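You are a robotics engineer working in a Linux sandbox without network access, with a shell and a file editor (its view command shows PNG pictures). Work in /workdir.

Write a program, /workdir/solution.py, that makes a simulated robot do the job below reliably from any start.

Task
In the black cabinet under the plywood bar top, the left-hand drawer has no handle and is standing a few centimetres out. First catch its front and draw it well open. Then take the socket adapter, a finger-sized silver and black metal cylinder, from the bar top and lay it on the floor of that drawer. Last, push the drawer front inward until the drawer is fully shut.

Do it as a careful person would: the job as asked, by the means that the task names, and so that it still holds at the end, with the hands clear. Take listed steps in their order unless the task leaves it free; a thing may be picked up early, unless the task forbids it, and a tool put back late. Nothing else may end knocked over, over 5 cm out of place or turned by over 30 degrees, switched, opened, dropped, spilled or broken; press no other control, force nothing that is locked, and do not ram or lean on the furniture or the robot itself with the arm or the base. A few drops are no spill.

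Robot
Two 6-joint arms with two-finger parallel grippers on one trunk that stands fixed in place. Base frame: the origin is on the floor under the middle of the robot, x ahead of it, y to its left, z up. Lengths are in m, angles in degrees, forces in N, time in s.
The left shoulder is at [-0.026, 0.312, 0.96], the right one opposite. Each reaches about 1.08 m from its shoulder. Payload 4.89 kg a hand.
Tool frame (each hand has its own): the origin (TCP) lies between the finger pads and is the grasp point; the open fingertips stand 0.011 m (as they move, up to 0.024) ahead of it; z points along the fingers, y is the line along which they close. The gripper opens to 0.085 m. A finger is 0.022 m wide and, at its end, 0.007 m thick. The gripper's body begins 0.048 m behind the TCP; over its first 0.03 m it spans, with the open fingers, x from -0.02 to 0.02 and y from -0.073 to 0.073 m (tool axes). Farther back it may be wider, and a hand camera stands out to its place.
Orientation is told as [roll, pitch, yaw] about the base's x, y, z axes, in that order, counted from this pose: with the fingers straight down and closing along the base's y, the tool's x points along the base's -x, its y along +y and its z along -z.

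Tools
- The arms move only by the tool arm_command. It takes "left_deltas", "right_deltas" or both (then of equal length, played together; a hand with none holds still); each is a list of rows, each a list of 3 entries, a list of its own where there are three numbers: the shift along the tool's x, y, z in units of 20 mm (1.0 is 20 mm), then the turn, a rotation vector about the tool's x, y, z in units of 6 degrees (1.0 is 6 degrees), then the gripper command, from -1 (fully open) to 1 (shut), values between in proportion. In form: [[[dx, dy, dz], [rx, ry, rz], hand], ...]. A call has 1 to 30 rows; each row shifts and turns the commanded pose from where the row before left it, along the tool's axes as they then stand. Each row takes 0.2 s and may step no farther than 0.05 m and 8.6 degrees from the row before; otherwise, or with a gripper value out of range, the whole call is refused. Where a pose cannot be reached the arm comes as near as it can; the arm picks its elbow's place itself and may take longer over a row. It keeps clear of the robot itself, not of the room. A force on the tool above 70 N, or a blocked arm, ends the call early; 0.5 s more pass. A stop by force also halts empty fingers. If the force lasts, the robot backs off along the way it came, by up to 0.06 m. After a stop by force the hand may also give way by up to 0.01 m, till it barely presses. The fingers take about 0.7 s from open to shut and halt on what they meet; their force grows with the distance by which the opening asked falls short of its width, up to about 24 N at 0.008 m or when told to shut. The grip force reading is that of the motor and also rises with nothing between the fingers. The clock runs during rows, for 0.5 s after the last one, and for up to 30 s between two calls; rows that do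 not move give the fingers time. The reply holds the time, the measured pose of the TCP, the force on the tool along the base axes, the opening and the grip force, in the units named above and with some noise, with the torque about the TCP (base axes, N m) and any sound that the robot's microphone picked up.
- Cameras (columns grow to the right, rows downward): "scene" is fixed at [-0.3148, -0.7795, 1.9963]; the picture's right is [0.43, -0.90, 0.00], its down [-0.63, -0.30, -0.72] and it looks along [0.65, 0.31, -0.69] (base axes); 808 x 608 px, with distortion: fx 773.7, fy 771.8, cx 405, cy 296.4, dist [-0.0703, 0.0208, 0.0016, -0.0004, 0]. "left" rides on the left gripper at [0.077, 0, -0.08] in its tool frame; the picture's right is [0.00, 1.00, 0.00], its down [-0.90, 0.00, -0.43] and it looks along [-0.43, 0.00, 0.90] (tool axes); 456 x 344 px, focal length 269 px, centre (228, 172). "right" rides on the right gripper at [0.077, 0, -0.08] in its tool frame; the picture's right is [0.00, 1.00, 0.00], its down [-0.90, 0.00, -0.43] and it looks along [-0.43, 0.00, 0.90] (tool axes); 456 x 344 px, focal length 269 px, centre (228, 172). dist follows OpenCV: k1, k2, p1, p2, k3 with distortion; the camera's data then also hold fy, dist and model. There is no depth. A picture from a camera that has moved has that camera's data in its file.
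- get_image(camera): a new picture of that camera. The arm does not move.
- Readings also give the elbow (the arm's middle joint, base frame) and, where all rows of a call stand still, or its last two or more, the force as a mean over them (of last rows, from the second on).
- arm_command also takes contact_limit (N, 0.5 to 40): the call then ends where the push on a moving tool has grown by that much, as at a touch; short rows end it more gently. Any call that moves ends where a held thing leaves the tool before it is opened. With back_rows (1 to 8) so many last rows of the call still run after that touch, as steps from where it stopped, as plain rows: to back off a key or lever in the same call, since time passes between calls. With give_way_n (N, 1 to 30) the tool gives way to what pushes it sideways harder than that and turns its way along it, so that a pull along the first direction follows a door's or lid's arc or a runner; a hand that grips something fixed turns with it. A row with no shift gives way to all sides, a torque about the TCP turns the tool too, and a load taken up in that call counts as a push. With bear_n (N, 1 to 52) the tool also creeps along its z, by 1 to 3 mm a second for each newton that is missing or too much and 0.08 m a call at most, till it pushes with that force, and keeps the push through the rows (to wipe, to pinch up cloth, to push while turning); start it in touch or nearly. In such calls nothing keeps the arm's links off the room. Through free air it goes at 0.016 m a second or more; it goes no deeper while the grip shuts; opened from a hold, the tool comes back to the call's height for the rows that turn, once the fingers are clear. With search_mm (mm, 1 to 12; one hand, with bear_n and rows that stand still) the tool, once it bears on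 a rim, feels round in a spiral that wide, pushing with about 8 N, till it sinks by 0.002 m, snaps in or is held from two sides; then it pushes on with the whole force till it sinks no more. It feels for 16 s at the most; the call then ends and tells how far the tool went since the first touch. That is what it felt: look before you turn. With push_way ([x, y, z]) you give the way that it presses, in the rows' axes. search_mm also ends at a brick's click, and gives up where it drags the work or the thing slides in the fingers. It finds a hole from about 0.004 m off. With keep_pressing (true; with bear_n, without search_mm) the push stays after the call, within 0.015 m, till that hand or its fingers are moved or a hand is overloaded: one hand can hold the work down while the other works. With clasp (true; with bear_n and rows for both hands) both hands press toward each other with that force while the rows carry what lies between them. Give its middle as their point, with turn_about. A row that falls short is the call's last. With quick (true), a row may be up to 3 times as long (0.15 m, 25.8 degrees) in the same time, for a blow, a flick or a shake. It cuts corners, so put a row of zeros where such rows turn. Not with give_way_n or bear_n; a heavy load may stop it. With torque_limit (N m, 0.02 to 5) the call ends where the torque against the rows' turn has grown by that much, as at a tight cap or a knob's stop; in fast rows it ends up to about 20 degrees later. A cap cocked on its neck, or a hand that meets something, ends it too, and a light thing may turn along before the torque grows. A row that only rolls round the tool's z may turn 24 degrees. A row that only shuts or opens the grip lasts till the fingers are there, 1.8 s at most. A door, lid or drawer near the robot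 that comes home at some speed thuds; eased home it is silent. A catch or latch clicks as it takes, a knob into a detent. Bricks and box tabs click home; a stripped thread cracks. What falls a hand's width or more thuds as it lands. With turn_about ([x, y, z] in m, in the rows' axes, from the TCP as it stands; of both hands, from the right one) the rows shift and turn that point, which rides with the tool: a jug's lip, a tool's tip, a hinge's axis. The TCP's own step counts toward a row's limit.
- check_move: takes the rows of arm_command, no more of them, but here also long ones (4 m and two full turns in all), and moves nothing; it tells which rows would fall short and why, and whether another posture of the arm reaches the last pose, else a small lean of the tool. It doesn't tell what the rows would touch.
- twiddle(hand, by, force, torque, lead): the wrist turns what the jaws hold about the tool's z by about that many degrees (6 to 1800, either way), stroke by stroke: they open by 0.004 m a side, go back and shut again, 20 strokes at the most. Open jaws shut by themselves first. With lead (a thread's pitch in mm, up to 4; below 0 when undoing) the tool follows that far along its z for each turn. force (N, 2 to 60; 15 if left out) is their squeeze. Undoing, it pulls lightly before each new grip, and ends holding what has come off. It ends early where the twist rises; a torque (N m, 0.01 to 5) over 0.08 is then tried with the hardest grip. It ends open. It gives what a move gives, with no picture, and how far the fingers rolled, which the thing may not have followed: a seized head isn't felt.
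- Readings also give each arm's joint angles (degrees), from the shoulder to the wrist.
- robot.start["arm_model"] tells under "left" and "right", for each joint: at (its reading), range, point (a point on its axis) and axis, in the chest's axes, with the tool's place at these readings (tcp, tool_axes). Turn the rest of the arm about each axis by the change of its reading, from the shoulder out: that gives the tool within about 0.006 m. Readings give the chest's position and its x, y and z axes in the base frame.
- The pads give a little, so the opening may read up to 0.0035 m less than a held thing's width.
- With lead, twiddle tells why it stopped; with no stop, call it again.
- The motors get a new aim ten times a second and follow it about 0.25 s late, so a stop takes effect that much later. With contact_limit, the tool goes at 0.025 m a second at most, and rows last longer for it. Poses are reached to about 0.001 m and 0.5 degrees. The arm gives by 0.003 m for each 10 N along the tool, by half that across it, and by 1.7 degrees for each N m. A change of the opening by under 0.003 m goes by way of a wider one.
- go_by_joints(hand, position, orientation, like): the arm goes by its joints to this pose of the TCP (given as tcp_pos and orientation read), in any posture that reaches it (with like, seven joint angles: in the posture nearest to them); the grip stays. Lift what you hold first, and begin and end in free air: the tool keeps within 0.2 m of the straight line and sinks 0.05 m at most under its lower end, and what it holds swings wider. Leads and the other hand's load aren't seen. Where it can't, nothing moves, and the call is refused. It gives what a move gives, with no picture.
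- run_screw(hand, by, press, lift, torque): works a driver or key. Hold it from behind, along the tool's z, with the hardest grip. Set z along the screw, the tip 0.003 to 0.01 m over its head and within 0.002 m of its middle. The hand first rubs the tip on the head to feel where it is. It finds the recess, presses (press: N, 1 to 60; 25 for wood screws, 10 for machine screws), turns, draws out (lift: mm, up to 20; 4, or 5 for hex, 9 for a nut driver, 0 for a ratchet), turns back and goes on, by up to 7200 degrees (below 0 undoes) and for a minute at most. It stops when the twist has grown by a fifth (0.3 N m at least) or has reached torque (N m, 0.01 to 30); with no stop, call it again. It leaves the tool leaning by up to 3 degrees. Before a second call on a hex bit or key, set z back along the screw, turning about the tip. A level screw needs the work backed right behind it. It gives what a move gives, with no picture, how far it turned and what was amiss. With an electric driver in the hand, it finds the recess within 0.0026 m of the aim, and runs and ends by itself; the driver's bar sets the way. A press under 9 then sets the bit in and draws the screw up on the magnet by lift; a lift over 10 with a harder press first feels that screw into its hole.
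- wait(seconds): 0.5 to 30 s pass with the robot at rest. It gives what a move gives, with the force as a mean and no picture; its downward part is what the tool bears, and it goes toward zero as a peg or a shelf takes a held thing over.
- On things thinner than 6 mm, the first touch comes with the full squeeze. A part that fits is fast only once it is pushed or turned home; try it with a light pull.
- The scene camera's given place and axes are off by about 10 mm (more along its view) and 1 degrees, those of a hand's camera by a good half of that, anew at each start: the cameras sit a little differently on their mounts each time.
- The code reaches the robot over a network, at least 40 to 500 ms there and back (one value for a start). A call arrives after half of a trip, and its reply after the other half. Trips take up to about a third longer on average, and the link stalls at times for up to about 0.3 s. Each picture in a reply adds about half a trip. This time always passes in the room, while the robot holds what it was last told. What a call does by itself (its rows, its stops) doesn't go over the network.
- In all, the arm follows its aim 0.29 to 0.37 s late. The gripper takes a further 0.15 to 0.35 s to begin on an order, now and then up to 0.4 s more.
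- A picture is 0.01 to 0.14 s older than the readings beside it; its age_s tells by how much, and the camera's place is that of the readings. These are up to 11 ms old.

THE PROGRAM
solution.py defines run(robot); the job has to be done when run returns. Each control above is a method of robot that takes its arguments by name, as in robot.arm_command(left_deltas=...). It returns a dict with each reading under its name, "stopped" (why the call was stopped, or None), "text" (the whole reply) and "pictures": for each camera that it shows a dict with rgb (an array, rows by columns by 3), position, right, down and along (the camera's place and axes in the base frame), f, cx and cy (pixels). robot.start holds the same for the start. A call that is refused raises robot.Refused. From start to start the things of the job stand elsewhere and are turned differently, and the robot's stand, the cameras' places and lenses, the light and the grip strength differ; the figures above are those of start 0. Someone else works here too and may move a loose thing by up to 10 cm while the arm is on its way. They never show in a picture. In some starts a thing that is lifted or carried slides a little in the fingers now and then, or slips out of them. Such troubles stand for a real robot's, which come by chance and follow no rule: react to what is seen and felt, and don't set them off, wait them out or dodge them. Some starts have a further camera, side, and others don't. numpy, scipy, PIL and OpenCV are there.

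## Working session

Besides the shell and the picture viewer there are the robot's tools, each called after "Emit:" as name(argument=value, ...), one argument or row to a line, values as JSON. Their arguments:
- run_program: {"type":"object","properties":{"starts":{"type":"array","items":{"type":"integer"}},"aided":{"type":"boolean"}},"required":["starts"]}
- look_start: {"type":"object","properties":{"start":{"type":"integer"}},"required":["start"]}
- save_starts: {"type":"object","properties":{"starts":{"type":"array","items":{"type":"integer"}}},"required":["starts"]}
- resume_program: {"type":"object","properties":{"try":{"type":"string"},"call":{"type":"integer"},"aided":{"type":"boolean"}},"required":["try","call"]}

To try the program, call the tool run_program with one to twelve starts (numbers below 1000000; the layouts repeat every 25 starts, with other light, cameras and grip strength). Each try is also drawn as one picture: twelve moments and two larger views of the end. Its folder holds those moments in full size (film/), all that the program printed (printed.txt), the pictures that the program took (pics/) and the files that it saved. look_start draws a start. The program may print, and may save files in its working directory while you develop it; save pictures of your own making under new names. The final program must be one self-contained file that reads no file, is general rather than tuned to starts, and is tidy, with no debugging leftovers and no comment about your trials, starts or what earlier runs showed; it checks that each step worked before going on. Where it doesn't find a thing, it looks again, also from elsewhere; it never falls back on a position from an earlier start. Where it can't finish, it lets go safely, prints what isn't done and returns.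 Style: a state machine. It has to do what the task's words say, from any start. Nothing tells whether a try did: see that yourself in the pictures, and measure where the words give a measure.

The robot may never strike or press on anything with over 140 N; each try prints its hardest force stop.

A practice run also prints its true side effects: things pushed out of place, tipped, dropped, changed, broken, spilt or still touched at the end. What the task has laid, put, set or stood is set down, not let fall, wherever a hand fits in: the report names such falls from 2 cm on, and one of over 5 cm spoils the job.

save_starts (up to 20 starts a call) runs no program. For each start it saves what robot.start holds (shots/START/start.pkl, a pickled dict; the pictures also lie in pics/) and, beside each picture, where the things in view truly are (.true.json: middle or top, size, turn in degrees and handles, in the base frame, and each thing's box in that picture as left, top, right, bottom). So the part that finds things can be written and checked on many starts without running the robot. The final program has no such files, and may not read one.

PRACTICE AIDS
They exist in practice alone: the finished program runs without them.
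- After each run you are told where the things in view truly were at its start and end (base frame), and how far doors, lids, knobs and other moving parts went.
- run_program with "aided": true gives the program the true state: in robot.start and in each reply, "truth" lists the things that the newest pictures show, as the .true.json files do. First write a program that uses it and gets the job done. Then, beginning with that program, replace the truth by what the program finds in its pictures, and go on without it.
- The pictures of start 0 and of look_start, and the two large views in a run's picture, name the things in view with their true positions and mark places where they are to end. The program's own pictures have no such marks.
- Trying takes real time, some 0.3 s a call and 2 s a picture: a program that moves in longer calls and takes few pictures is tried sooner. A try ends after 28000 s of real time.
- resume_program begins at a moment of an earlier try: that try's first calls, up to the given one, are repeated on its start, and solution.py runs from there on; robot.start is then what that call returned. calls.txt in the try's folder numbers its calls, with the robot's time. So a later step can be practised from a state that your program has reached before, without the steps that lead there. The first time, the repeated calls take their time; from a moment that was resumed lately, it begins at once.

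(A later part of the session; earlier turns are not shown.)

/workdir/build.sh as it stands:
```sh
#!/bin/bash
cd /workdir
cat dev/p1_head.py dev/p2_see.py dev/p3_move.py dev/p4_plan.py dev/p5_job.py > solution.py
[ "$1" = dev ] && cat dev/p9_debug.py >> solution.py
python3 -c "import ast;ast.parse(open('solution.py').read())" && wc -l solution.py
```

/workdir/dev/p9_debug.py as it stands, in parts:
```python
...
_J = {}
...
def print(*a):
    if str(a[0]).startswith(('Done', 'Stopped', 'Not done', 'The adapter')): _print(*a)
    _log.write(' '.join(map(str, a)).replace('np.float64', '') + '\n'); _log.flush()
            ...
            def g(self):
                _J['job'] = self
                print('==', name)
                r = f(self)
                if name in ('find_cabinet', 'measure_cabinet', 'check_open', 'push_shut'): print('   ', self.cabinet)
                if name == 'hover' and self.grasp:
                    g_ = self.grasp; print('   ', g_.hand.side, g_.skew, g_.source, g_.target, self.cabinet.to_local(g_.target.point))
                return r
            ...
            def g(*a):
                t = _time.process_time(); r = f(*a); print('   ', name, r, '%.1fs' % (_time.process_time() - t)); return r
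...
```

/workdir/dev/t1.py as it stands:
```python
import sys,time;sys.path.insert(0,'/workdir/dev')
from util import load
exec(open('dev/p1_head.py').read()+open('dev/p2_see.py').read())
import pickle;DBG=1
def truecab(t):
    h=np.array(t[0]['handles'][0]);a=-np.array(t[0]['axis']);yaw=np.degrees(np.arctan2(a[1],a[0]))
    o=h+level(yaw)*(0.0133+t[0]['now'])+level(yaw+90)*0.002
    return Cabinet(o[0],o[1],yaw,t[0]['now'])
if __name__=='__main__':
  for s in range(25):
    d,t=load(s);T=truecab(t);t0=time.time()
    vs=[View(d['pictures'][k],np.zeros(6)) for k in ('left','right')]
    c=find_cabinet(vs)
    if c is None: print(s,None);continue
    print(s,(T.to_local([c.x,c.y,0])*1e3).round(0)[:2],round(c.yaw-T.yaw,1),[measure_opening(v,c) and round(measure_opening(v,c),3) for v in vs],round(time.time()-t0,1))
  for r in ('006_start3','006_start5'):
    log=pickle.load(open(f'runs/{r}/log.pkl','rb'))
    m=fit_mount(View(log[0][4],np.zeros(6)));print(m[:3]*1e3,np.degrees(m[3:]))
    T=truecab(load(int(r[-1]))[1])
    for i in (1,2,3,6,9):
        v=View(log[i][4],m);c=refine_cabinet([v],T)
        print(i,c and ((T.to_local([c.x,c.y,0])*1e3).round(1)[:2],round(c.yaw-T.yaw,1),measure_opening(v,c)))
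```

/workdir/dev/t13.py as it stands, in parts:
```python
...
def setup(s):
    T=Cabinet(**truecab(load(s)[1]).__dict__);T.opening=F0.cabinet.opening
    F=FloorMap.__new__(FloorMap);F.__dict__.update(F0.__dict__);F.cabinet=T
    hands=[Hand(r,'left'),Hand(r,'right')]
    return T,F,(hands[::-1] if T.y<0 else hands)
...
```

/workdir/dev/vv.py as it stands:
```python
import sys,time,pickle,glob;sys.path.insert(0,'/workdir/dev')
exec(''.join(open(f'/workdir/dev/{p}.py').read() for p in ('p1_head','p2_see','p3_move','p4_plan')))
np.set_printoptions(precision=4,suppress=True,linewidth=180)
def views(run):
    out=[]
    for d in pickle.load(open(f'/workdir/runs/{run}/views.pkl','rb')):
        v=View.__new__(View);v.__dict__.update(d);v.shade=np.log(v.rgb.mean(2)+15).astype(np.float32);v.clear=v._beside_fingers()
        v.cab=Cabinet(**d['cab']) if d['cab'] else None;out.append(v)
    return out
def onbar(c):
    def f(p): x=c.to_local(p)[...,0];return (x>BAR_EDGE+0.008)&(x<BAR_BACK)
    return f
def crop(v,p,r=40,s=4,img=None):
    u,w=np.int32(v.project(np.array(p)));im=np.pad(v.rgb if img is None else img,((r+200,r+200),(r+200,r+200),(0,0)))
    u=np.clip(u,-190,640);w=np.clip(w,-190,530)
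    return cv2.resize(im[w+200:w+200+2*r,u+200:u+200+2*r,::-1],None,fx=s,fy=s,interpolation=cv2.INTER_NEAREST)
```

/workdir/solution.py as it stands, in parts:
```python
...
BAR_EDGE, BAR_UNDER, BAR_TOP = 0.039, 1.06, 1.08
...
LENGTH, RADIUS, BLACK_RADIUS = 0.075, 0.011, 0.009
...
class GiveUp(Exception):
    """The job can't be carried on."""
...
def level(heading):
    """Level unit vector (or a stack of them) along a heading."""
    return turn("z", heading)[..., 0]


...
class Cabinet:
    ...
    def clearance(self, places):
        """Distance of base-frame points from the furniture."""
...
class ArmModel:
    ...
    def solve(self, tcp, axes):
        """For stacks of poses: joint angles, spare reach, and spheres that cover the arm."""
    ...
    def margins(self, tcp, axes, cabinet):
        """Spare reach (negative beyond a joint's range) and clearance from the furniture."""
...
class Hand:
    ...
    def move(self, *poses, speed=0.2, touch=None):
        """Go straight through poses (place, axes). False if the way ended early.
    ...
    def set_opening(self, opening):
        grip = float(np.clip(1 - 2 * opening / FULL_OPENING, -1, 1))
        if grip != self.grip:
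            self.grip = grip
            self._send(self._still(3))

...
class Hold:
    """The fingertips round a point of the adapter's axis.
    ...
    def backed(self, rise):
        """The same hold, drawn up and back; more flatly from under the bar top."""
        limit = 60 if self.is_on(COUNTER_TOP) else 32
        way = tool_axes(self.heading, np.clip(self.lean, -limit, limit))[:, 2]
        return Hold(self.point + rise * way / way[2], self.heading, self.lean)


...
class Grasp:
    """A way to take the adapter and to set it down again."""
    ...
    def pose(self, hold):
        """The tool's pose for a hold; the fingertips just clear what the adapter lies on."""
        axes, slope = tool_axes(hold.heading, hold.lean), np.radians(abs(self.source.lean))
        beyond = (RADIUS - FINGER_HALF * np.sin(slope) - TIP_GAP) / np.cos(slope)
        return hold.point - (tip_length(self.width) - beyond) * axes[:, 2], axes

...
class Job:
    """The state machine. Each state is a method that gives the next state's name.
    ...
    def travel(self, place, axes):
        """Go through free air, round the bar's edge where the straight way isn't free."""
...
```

```bash
cd /workdir && cp solution.py dev/bak/final_v2.py && cat runs/028_start217/calls.txt | tail -8; cat > dev/t26.py <<'E'
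exec(open('dev/t13.py').read().split("if __name__")[0])
T,F,hands=setup(17);H=[h for h in hands if h.side=='right'][0];m=H.model
print('base',m.base,'upper',m.upper,'fore',m.fore,'aside',m.aside,'link',m.link,'tool',m.tool)
P=np.array([1.11,-0.142,1.091]);d=P-m.base;out=np.degrees(np.arctan2(d[1],d[0]));print('distance',np.hypot(*d[:2]),'outward',out,'near end',np.hypot(*(d-LENGTH/2*level(-29))[:2]))
for lean in (30,42,48,-42,-48,-54,-60,-63,-66,-72):
    best=None
    for dh in range(-40,41,5):
        D=np.arange(1.0,1.16,0.001)
        poses=[]
        for x in D:
            h=Hold(np.r_[(m.base+x*level(out))[:2],1.091],out+dh+180*(lean<0),lean);poses.append(Grasp(H,0,h,h).pose(h))
        sp,cl=m.margins(*map(np.array,zip(*poses)),T)
        ok=np.flatnonzero(sp>0)
        if len(ok) and (best is None or D[ok[-1]]>best[0]): best=(D[ok[-1]].round(3),dh,cl[ok[-1]].round(3))
    print(lean,best)
E
python3 dev/t26.py
```

```text
19 57.7 s arm_command
20 57.9 s get_image
21 62.9 s arm_command
22 63.1 s get_image
23 65.5 s arm_command
24 65.7 s get_image
25 68.3 s arm_command
26 78.3 s arm_command
base [ 0.0597 -0.4201  0.9601] upper 0.42498497252149325 fore 0.39200381693089803 aside 0.13400289999999995 link 0.10008087 tool 0.24201104000000004
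distance 1.086494224558971 outward 14.830528283746307 near end 1.059760296375388
30 None
42 (np.float64(1.035), 0, np.float64(0.018))
48 (np.float64(1.056), 0, np.float64(0.005))
-42 (np.float64(1.035), 5, np.float64(0.035))
-48 (np.float64(1.054), 10, np.float64(0.033))
-54 (np.float64(1.072), 10, np.float64(0.028))
-60 (np.float64(1.086), 10, np.float64(-0.002))
-63 (np.float64(1.088), 15, np.float64(-0.016))
-66 (np.float64(1.092), 15, np.float64(-0.031))
-72 (np.float64(1.092), 20, np.float64(-0.044))
```

View /workdir/runs/028_start217/film.png

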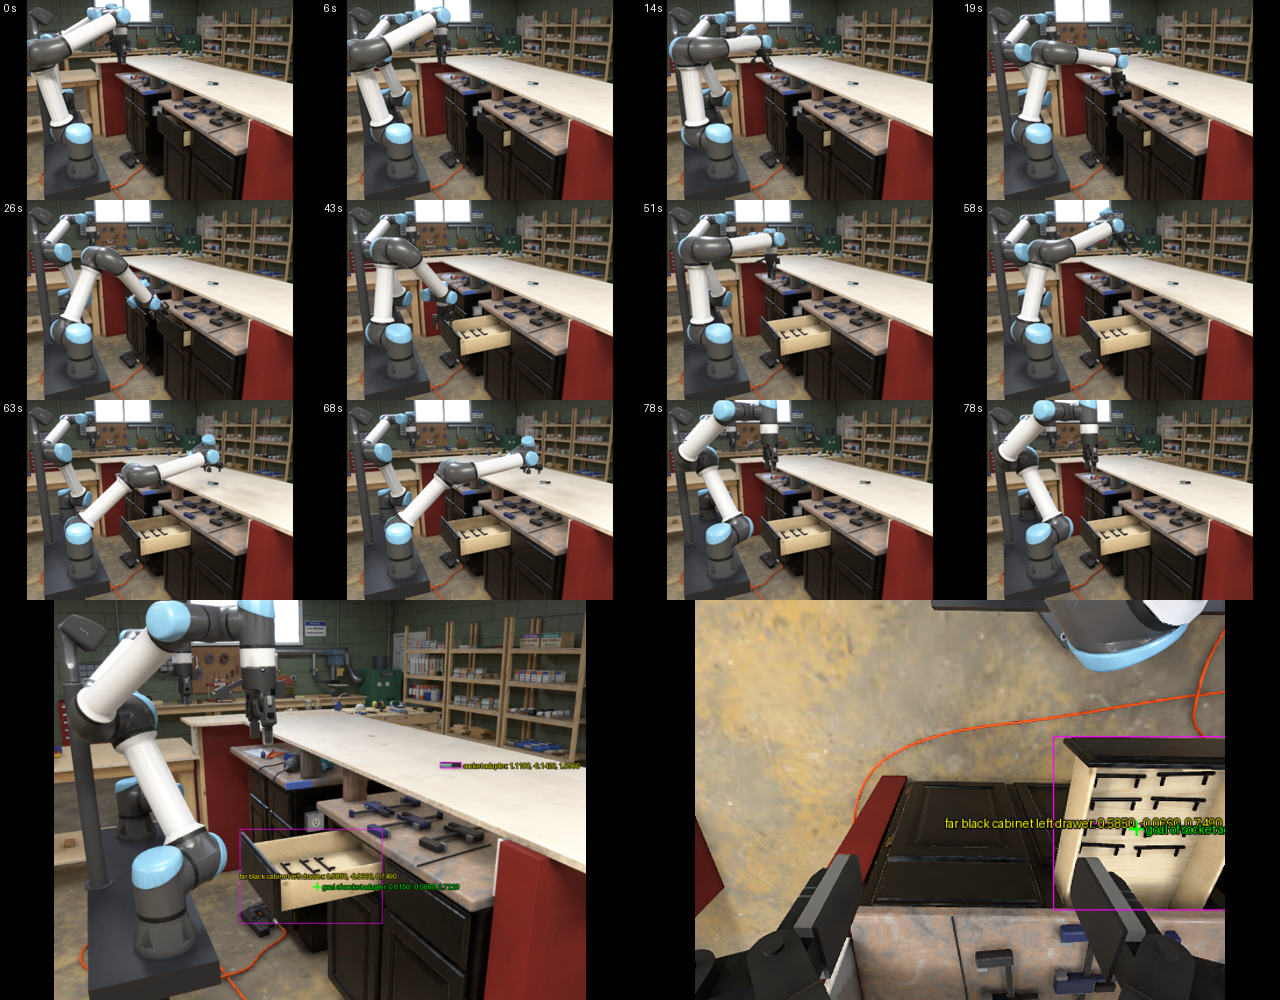

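```bash
cd /workdir && cat dev/t19.py | head -30; python3 dev/t19.py 2>&1 | tail -32; cat > dev/p9_probe.py <<'E'


# DEV ONLY: how near to full stretch does the arm go, and how flat may the hand lie
def _probe(self):
    hand, c = self.hand, self.cabinet
    m = hand.model; out = -15 * m.hand
    for lean, spare, z in ((-54, 0.01, 0.03), (-54, 0.005, 0.03), (-54, 0.002, 0.03), (-54, 0.0005, 0.03), (-57, 0.004, 0), (-60, 0.004, 0), (-63, 0.004, 0), (-66, 0.004, 0), (-69, 0.004, 0)):
        def at(d):
            h = Hold(np.r_[(m.base + d * level(out))[:2], BAR_TOP + RADIUS + z], out - 12 * m.hand + 180, lean)
            return h, Grasp(hand, 0, h, h)
        D = np.arange(1.0, 1.12, 0.0005)
        sp, cl = m.margins(*map(np.array, zip(*[at(d)[1].pose(at(d)[0]) for d in D])), c)
        i = np.flatnonzero(sp >= spare)[-1]; h, g = at(D[i])
        j, _, cen, rad = m.solve(*[x[None] for x in g.pose(h)]); k = (c.clearance(cen) - rad)[0]
        self.travel(*g.pose(h.backed(0.05)))
        hand.set_opening(0.022)
        ok = hand.move(g.pose(h), speed=0.015, touch=4)
        r = _J['reply']
        print('probe', lean, spare, 'D %.4f' % D[i], 'clear %.4f sphere %d block %.4f' % (k.min(), k.argmin(), k[17:19].min()), ok, 'miss', hand.tcp - g.pose(h)[0], 'elbow', r[hand.side + '_joint angles'][3], 'model %.1f' % j[0, 2], r[hand.side + '_wrist_torque'], (r['stopped'] or '')[:70])
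        hand.move(g.pose(h.backed(0.05)), speed=0.05)
    raise GiveUp('probed')
_mc = Job.measure_cabinet
def _m(self):
    r = _mc(self)
    return _probe(self) if r == 'draw_open' else r
Job.measure_cabinet = _m
E
./build.sh dev; cat dev/p9_probe.py >> solution.py
```

```text
import glob,re,sys;sys.path.insert(0,'dev')
import numpy as np
from util import load
seen=set();N=set()
for f in sorted(glob.glob('runs/*/log.txt')):
    s=int(f.split('start')[1].split('/')[0]);t=open(f).read().split('== carry')[0]
    A=re.findall(r'find_adapter Adapter\(middle=array\(\[(.*?)\]\), heading=\(?([-\d.]+)',t)
    if len(A)<2: continue
    N.add(s)
    a=[x for x in load(s%25)[1] if 'adapter' in x['name']][0];P=np.array(a['centre']);Q=np.array(eval(A[-1][0]))
    if np.linalg.norm(P-Q)>0.015 and s not in seen:
        seen.add(s);sh=min(np.hypot(Q[0]+.026,Q[1]-y) for y in(.312,-.312));sh0=min(np.hypot(P[0]+.026,P[1]-y) for y in(.312,-.312))
        print(s,P[:2].round(3),'->',Q[:2].round(3),'d',(Q-P)[:2].round(3),round(np.linalg.norm(P-Q),3),'turn',round((float(A[-1][1])-a['yaw'])%360-180),'shoulder %.3f->%.3f'%(sh0,sh))
print(len(seen),'of',len(N))
print(sorted(round(min(np.hypot(a['centre'][0]+.026,a['centre'][1]-y) for y in(.312,-.312)),3).item() for s in range(25) for a in load(s)[1] if 'adapter' in a['name']))
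4 [0.99  0.035] -> [ 1.007 -0.016] d [ 0.017 -0.051] 0.054 turn -30 shoulder 1.053->1.075
6 [ 1.027 -0.297] -> [ 0.999 -0.373] d [-0.028 -0.076] 0.081 turn -15 shoulder 1.053->1.027
14 [ 0.984 -0.175] -> [ 0.908 -0.144] d [-0.076  0.031] 0.082 turn -27 shoulder 1.019->0.949
2 [0.881 0.021] -> [ 0.88  -0.062] d [-0.001 -0.083] 0.083 turn -2 shoulder 0.953->0.940
23 [ 1.019 -0.136] -> [ 0.976 -0.182] d [-0.043 -0.046] 0.063 turn 15 shoulder 1.060->1.010
26 [0.965 0.087] -> [ 0.922 -0.003] d [-0.043 -0.09 ] 0.099 turn 0 shoulder 1.016->0.997
36 [0.812 0.073] -> [0.902 0.083] d [0.09 0.01] 0.09 turn 26 shoulder 0.871->0.955
40 [ 0.99  -0.118] -> [ 1.011 -0.189] d [ 0.021 -0.071] 0.074 turn -32 shoulder 1.034->1.045
30 [ 0.951 -0.343] -> [ 0.903 -0.389] d [-0.048 -0.046] 0.067 turn -36 shoulder 0.977->0.932
47 [0.966 0.199] -> [1.03  0.219] d [0.064 0.02 ] 0.067 turn 14 shoulder 0.998->1.061
24 [ 0.986 -0.153] -> [ 0.961 -0.212] d [-0.025 -0.059] 0.064 turn -8 shoulder 1.024->0.992
38 [0.998 0.143] -> [0.952 0.231] d [-0.046  0.088] 0.1 turn -16 shoulder 1.038->0.981
54 [0.99  0.035] -> [ 0.993 -0.047] d [ 0.003 -0.082] 0.082 turn -18 shoulder 1.053->1.053
68 [1.03  0.154] -> [0.97  0.227] d [-0.06   0.073] 0.095 turn -22 shoulder 1.068->0.999
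69 [1.038 0.228] -> [0.984 0.241] d [-0.054  0.013] 0.056 turn -18 shoulder 1.067->1.012
70 [ 0.932 -0.048] -> [ 0.876 -0.101] d [-0.056 -0.053] 0.077 turn -26 shoulder 0.994->0.927
20 [ 0.932 -0.048] -> [ 0.864 -0.09 ] d [-0.068 -0.042] 0.08 turn -22 shoulder 0.994->0.918
5 [ 0.951 -0.343] -> [ 0.927 -0.4  ] d [-0.024 -0.057] 0.062 turn -32 shoulder 0.977->0.957
87 [0.97  0.027] -> [ 0.995 -0.052] d [ 0.025 -0.079] 0.083 turn 1 shoulder 1.036->1.054
92 [ 1.013 -0.13 ] -> [ 0.941 -0.186] d [-0.072 -0.056] 0.091 turn -40 shoulder 1.055->0.975
99 [ 0.986 -0.153] -> [ 1.014 -0.098] d [0.028 0.055] 0.062 turn -11 shoulder 1.024->1.061
21 of 73
[0.83, 0.871, 0.894, 0.953, 0.97, 0.977, 0.994, 0.996, 0.998, 1.016, 1.019, 1.024, 1.034, 1.036, 1.038, 1.04, 1.053, 1.053, 1.054, 1.055, 1.06, 1.063, 1.066, 1.067, 1.068]
1187 solution.py
```

Emit:
run_program(
  starts=[5,16],
)

```text
start 5: the program crashed; ended at 121 s after 37 calls; force stops 0; side effects: none; picture: runs/029_start5/film.png
truly, at the start (base frame, m): far black cabinet left drawer middle [0.777, -0.066, 0.749], slid to 0.06 (shut 0.0, open 0.36); socket adapter middle [0.951, -0.343, 1.091], turned -27.0 degrees; far black cabinet left drawer floor top [0.807, -0.067, 0.722], turned -90.0 degrees
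truly, at the end (base frame, m): far black cabinet left drawer middle [0.777, -0.066, 0.749], slid to 0.06 (shut 0.0, open 0.36); socket adapter middle [0.951, -0.343, 1.091], turned -27.0 degrees; far black cabinet left drawer floor top [0.807, -0.067, 0.722], turned -90.0 degrees; bar clamp trigger middle [0.873, -0.292, 0.927], slid to -0.0 (shut 0.0, open 0.01); bar clamp jaw middle [0.817, -0.183, 0.927], slid to 0.0 (shut -0.08, open 0.1); bar clamp jaw middle [0.898, -0.346, 0.927], slid to 0.0 (shut -0.08, open 0.1); bar clamp trigger middle [0.796, -0.127, 0.927], slid to -0.0 (shut 0.0, open 0.01); bar clamp middle [0.806, 0.023, 0.927], turned 3.0 degrees; bar clamp trigger middle [0.798, -0.049, 0.927], slid to -0.0 (shut 0.0, open 0.01); bar clamp middle [0.872, -0.365, 0.927], turned -172.0 degrees; bar clamp jaw middle [0.778, 0.006, 0.927], slid to 0.0 (shut -0.08, open 0.1); bar clamp middle [0.79, -0.2, 0.927], turned -176.0 degrees; bar clamp release button middle [0.748, 0.031, 0.927], slid to -0.0 (shut 0.0, open 0.004); long drill bit middle [0.771, -0.457, 0.917], turned -172.0 degrees
truly, parts that move: far black cabinet left drawer slides from 0 (shut) to 360 (open) mm: 60 at the start, 60 to 60 on the way, 60 at the end; bar clamp jaw slides from -80 (shut) to 100 (open) mm: 0 at the start, 0 to 0 on the way, 0 at the end; bar clamp trigger slides from 0 (shut) to 10 (open) mm: -0 at the start, -0 to -0 on the way, -0 at the end; bar clamp release button slides from 0 (shut) to 4 (open) mm: -0 at the start, -0 to -0 on the way, -0 at the end
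Traceback (most recent call last):
  File "solution.py", line 1186, in run
    try: _run(robot)
         ~~~~^^^^^^^
  File "solution.py", line 1129, in run
    job.run()
    ~~~~~~~^^
  File "solution.py", line 826, in run
    state = getattr(self, state)()
  File "solution.py", line 1212, in _m
    return _probe(self) if r == 'draw_open' else r
           ~~~~~~^^^^^^
  File "solution.py", line 1200, in _probe
    i = np.flatnonzero(sp >= spare)[-1]; h, g = at(D[i])
        ~~~~~~~~~~~~~~~~~~~~~~~~~~~^^^^
IndexError: index -1 is out of bounds for axis 0 with size 0

start 16: the program crashed; ended at 116 s after 37 calls; force stops 0; side effects: none; picture: runs/029_start16/film.png
truly, at the start (base frame, m): far black cabinet left drawer middle [0.877, 0.084, 0.749], slid to 0.06 (shut 0.0, open 0.36); socket adapter middle [0.868, 0.291, 1.091], turned 124.0 degrees; far black cabinet left drawer floor top [0.907, 0.082, 0.722], turned -90.0 degrees
truly, at the end (base frame, m): far black cabinet left drawer middle [0.877, 0.084, 0.749], slid to 0.06 (shut 0.0, open 0.36); socket adapter middle [0.868, 0.291, 1.091], turned 124.0 degrees; far black cabinet left drawer floor top [0.907, 0.082, 0.722], turned -90.0 degrees; bar clamp middle [0.906, 0.04, 0.927], turned 3.0 degrees; bar clamp jaw middle [0.878, 0.023, 0.927], slid to 0.0 (shut -0.08, open 0.1); bar clamp release button middle [0.848, 0.048, 0.927], slid to -0.0 (shut 0.0, open 0.004); bar clamp trigger middle [0.898, -0.033, 0.927], slid to -0.0 (shut 0.0, open 0.01); bar clamp trigger middle [0.896, -0.111, 0.927], slid to -0.0 (shut 0.0, open 0.01); bar clamp jaw middle [0.917, -0.166, 0.927], slid to 0.0 (shut -0.08, open 0.1)
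truly, parts that move: far black cabinet left drawer slides from 0 (shut) to 360 (open) mm: 60 at the start, 60 to 60 on the way, 60 at the end; bar clamp release button slides from 0 (shut) to 4 (open) mm: -0 at the start, -0 to -0 on the way, -0 at the end; bar clamp jaw slides from -80 (shut) to 100 (open) mm: 0 at the start, 0 to 0 on the way, 0 at the end; bar clamp trigger slides from 0 (shut) to 10 (open) mm: -0 at the start, -0 to -0 on the way, -0 at the end
Traceback (most recent call last):
  File "solution.py", line 1186, in run
    try: _run(robot)
         ~~~~^^^^^^^
  File "solution.py", line 1129, in run
    job.run()
    ~~~~~~~^^
  File "solution.py", line 826, in run
    state = getattr(self, state)()
  File "solution.py", line 1212, in _m
    return _probe(self) if r == 'draw_open' else r
           ~~~~~~^^^^^^
  File "solution.py", line 1200, in _probe
    i = np.flatnonzero(sp >= spare)[-1]; h, g = at(D[i])
        ~~~~~~~~~~~~~~~~~~~~~~~~~~~^^^^
IndexError: index -1 is out of bounds for axis 0 with size 0
```

```bash
cd /workdir && n=$(ls runs | tail -1 | cut -c1-3); grep -h "^probe\|^Stopped" runs/${n}_*/log.txt | cut -c1-260
```

```text
probe -54 0.01 D 1.0525 clear 0.0588 sphere 17 block 0.0588 True miss [0.0004 0.0006 0.    ] elbow 17.8 model 18.0 [0.0, -0.01, -0.03] 
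probe -54 0.005 D 1.0575 clear 0.0588 sphere 17 block 0.0588 True miss [-0.0006  0.0001  0.0015] elbow 13.4 model 13.0 [-0.01, 0.01, -0.01] 
probe -54 0.002 D 1.0605 clear 0.0588 sphere 17 block 0.0588 True miss [ 0.0012 -0.0011 -0.0004] elbow 5.1 model 8.6 [0.01, 0.01, 0.01] 
probe -54 0.0005 D 1.0620 clear 0.0588 sphere 17 block 0.0588 True miss [ 0.0006  0.0005 -0.0007] elbow 3.8 model 5.2 [0.0, 0.0, 0.02] 
probe -57 0.004 D 1.0745 clear 0.0139 sphere 9 block 0.0230 True miss [-0.0007  0.0024  0.0004] elbow 13.1 model 11.6 [-0.01, -0.02, -0.03] 
probe -60 0.004 D 1.0810 clear -0.0013 sphere 9 block 0.0170 True miss [-0.0008  0.0025  0.0064] elbow 12.1 model 11.7 [-0.02, 0.04, 0.02] 
probe -63 0.004 D 1.0865 clear -0.0166 sphere 9 block 0.0110 False miss [-0.0039  0.0017  0.0373] elbow 8.2 model 11.7 [-0.02, -0.04, -0.01] stopped in row 22 (left hand): the arm was blocked (forearm on somethi
probe -66 0.004 D 1.0225 clear -0.0129 sphere 9 block 0.0049 False miss [-0.01    0.0049  0.0334] elbow 49.7 model 48.7 [0.04, 0.03, 0.01] stopped in row 17 (left hand): the arm was blocked (forearm on somethi
probe -54 0.01 D 1.0520 clear 0.0588 sphere 17 block 0.0588 True miss [-0.0017  0.0005  0.0009] elbow 19.0 model 18.4 [-0.02, 0.01, 0.03] 
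probe -54 0.005 D 1.0575 clear 0.0502 sphere 2 block 0.0588 True miss [ 0.001  -0.0009 -0.0014] elbow 11.8 model 12.8 [0.0, -0.03, -0.03] 
probe -54 0.002 D 1.0605 clear 0.0428 sphere 2 block 0.0588 True miss [-0.0006 -0.0007 -0.0009] elbow 9.3 model 8.4 [0.0, 0.03, 0.02] 
probe -54 0.0005 D 1.0620 clear 0.0372 sphere 2 block 0.0588 True miss [-0.0005  0.0017  0.0003] elbow 1.9 model 4.9 [0.02, 0.02, -0.01] 
probe -57 0.004 D 1.0745 clear 0.0111 sphere 2 block 0.0230 True miss [ 0.     -0.0013 -0.0012] elbow 11.7 model 11.5 [0.02, 0.0, -0.02] 
probe -60 0.004 D 1.0810 clear -0.0013 sphere 9 block 0.0170 False miss [-0.0001  0.0003  0.0159] elbow 5.3 model 11.5 [0.0, 0.0, 0.01] 
probe -63 0.004 D 1.0865 clear -0.0165 sphere 9 block 0.0110 False miss [-0.0026 -0.0025  0.0417] elbow 3.9 model 11.6 [-0.03, -0.02, 0.0] stopped in row 21 (right hand): the arm was blocked (forearm on someth
probe -66 0.004 D 1.0225 clear -0.0317 sphere 9 block 0.0049 False miss [-0.0113 -0.0091  0.0476] elbow 49.6 model 48.7 [0.0, 0.01, 0.01] stopped in row 14 (right hand): the arm was blocked (forearm on someth
```

```bash
cd /workdir && ./build.sh && md5sum solution.py dev/bak/final_v2.py && wc -l dev/p*.py && cat dev/p4_plan.py
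```

```text
1137 solution.py
224947de503d665b7223df8c38bf61d3  solution.py
224947de503d665b7223df8c38bf61d3  dev/bak/final_v2.py
  136 dev/p1_head.py
  272 dev/p2_old.py
  340 dev/p2_see.py
  141 dev/p3_move.py
  178 dev/p4_plan.py
  342 dev/p5_job.py
   50 dev/p9_debug.py
   30 dev/p9_drop.py
   11 dev/p9_lost.py
   26 dev/p9_probe.py
   11 dev/p9_resume.py
 1537 total
# ---------------------------------------------------------------- grasp planning

@dataclass
class Hold:
    """The fingertips round a point of the adapter's axis.

    With a positive lean the camera hangs under the hand, with a negative one it is on top.
    """
    point: np.ndarray
    heading: float
    lean: float

    def is_on(self, ground):
        return abs(self.point[2] - RADIUS - ground) < 0.01

    def toward(self, other, share):
        return Hold(self.point + share * (other.point - self.point),
                    self.heading + share * (other.heading - self.heading),
                    self.lean + share * (other.lean - self.lean))

    def backed(self, rise):
        """The same hold, drawn up and back; more flatly from under the bar top."""
        limit = 60 if self.is_on(COUNTER_TOP) else 32
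        way = tool_axes(self.heading, np.clip(self.lean, -limit, limit))[:, 2]
        return Hold(self.point + rise * way / way[2], self.heading, self.lean)


@dataclass
class Grasp:
    """A way to take the adapter and to set it down again."""
    hand: Hand
    skew: float       # of the hand against the adapter, which turns into line; or END_TO_END
    source: Hold
    target: Hold

    @property
    def width(self):
        return LENGTH if self.skew == END_TO_END else 2 * RADIUS

    @property
    def spread(self):
        """The opening that goes round the adapter with a little to spare."""
        return min(self.width + 0.018 + 0.0006 * abs(self.skew), FULL_OPENING)

    def is_like(self, other):
        mine, theirs = self.source, other.source
        return (np.linalg.norm(mine.point - theirs.point) < 0.015
                and abs(wrapped(mine.heading - theirs.heading)) < 10
                and abs(mine.lean - theirs.lean) < 10)

    def pose(self, hold):
        """The tool's pose for a hold; the fingertips just clear what the adapter lies on."""
        axes, slope = tool_axes(hold.heading, hold.lean), np.radians(abs(self.source.lean))
        beyond = (RADIUS - FINGER_HALF * np.sin(slope) - TIP_GAP) / np.cos(slope)
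        return hold.point - (tip_length(self.width) - beyond) * axes[:, 2], axes

    def fingertips(self):
        """The ground that the fingertips sweep as they close."""
        aside = np.linspace(self.width / 2 + 0.004, self.spread / 2 + 0.007, 4)
        swept = grid(np.linspace(-FINGER_HALF, FINGER_HALF, 5), np.r_[aside, -aside], [0])
        return self.source.point + swept @ turn("z", self.source.heading).T

    def glide(self, start, end):
        """Holds from one to another, turning the way round that the last joint allows."""
        roll = self.hand.model.roll(*self.pose(end)) - self.hand.model.roll(*self.pose(start))
        swing = wrapped(end.heading - start.heading + roll) - roll
        end = Hold(end.point, start.heading + swing, end.lean)
        return [start.toward(end, share) for share in np.linspace(0, 1, 7)]

    def way(self, cabinet):
        """Poses from just over the source to just over the target."""
        source, target = self.source, self.target
        lifted, entry = source.backed(CARRY_LIFT), target.backed(ENTRY_RISE)
        if target.is_on(BAR_TOP):
            holds = self.glide(lifted, target.backed(CARRY_LIFT))[:-1]
        elif source.is_on(BAR_TOP):
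            height = lifted.point[2]
            crossing = np.clip(cabinet.to_local(source.point)[1], -0.09, 0.09)
            edge = Hold(cabinet.to_base([BAR_EDGE + 0.02, crossing, height]), target.heading,
                        max(source.lean, target.lean))
            over_entry = replace(target, point=np.r_[entry.point[:2], height])
            holds = [*self.glide(lifted, edge), over_entry, entry]
        elif source.is_on(COUNTER_TOP):
            holds = self.glide(lifted, entry)
        else:
            holds = [lifted, *self.glide(source.backed(HOVER), entry)]
        return [self.pose(hold) for hold in (*holds, target.backed(CARRY_LIFT))]

    def margin(self, cabinet):
        """The least room left, in reach and round the arm, on the whole way."""
        def least(poses):
            spare, clearance = self.hand.model.margins(*map(np.array, zip(*poses)), cabinet)
            return min(spare.min() - 0.01, clearance.min() - 0.006)

        def approaches(rises):
            return [self.pose(hold.backed(rise))
                    for hold in (self.source, self.target) for rise in rises]

        ends = least(approaches([0]))
        return ends if ends < 0 else least(approaches(np.linspace(0, HOVER, 7)) + self.way(cabinet))


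def best_grasp(costed, cabinet, failed=()):
    """Of (cost, grasp) pairs the cheapest workable one, given its margin and past failures."""
    best, least = None, np.inf
    for cost, grasp in sorted(costed, key=lambda pair: pair[0]):
        if cost >= least:
            break
        margin, failures = grasp.margin(cabinet), sum(map(grasp.is_like, failed))
        cost += 400 * max(0.015 - margin, 0) + 15 * failures
        if margin > 0 and failures < 2 and cost < least:
            best, least = grasp, cost
    return best


def grasps_to_lay(hands, adapter, floor, most_tilt=0):
    """Grips that can go straight on into the drawer, leaning in under the counter."""
    on_bar = adapter.ground == BAR_TOP
    leans = range(2, 43, 4) if on_bar else range(-70, 51, 4)
    offsets = (GRIP_OFFSET,) if on_bar else (GRIP_OFFSET, 0.025, -0.02)
    grips = [(END_TO_END, 0), *itertools.product((0, -15, 15, -30, 30), offsets)]
    yaw = floor.cabinet.yaw
    for hand in hands:
        lengthwise, crosswise = (floor.best_spot(footprint, hand.model.hand)
                                 for footprint in (LENGTHWISE, CROSSWISE))
        for (skew, offset), flip, lean in itertools.product(grips, (0, 180), leans):
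            if skew == END_TO_END:
                spot, laid_lean, tilt, cost = crosswise, 34, 0, 8 + abs(lean) / 8
            else:
                spot, laid_lean = lengthwise, np.clip(lean, 26, 38)
                tilt = abs(lean - laid_lean)
                cost = (abs(lean - 30) / 3 + tilt / 2 + (skew != 0) * (12 + abs(skew) / 5)
                        + 200 * abs(offset - GRIP_OFFSET))
            if spot is None or tilt > most_tilt:
                continue
            grasp = Grasp(hand, skew,
                          Hold(adapter.middle + offset * level(adapter.heading),
                               adapter.heading + flip + skew, lean),
                          Hold(spot + offset * level(yaw + flip), yaw, laid_lean))
            if adapter.ground == FLOOR_Z:
                cost += 100 * np.mean(floor.room_at(grasp.fingertips()) < 0.001)
            yield cost + 2 * (hand is not hands[0]), grasp


def grasps_to_fetch(hands, adapter, floor):
    """Far-reaching grips that bring the adapter to where an arm can take it on from."""
    def outward(hand, place):
        return np.degrees(np.arctan2(*(place - hand.model.base)[1::-1]))

    cabinet = floor.cabinet
    for taker in hands if adapter.ground == BAR_TOP else ():
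        side = np.clip(cabinet.to_local(taker.model.base)[1], -0.25, 0.25)
        place = cabinet.to_base([BAR_EDGE + 0.06, side, BAR_TOP + RADIUS])
        staged = Adapter(place, outward(taker, place), BAR_TOP)
        if not best_grasp(grasps_to_lay([taker], staged, floor), cabinet):
            continue
        for hand, skew, flip, lean in itertools.product(
                hands, [*range(-40, 41, 10), END_TO_END], (0, 180), range(-60, 61, 6)):
            offset = 0 if skew == END_TO_END else GRIP_OFFSET
            source = Hold(adapter.middle + offset * level(adapter.heading),
                          adapter.heading + flip + skew, lean)
            ahead = 180 * (lean < 0)
            aside = np.clip(wrapped(source.heading - ahead - outward(hand, source.point)), -10, 10)
            cost = min(abs(skew), 50) / 4 + abs(lean) / 8
            yield (cost + 2 * (hand is not hands[0]) + 2 * (hand is not taker),
                   Grasp(hand, skew, source, Hold(place, staged.heading + ahead + aside, lean)))


def plan_grasp(hands, adapter, floor, failed):
    """Lay the adapter level if that can be done, else fetch it nearer, else lay it end first."""
    for costed in (grasps_to_lay(hands, adapter, floor), grasps_to_fetch(hands, adapter, floor),
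                   grasps_to_lay(hands, adapter, floor, most_tilt=26)):
        grasp = best_grasp(costed, floor.cabinet, failed)
        if grasp:
            return grasp
    return None
```

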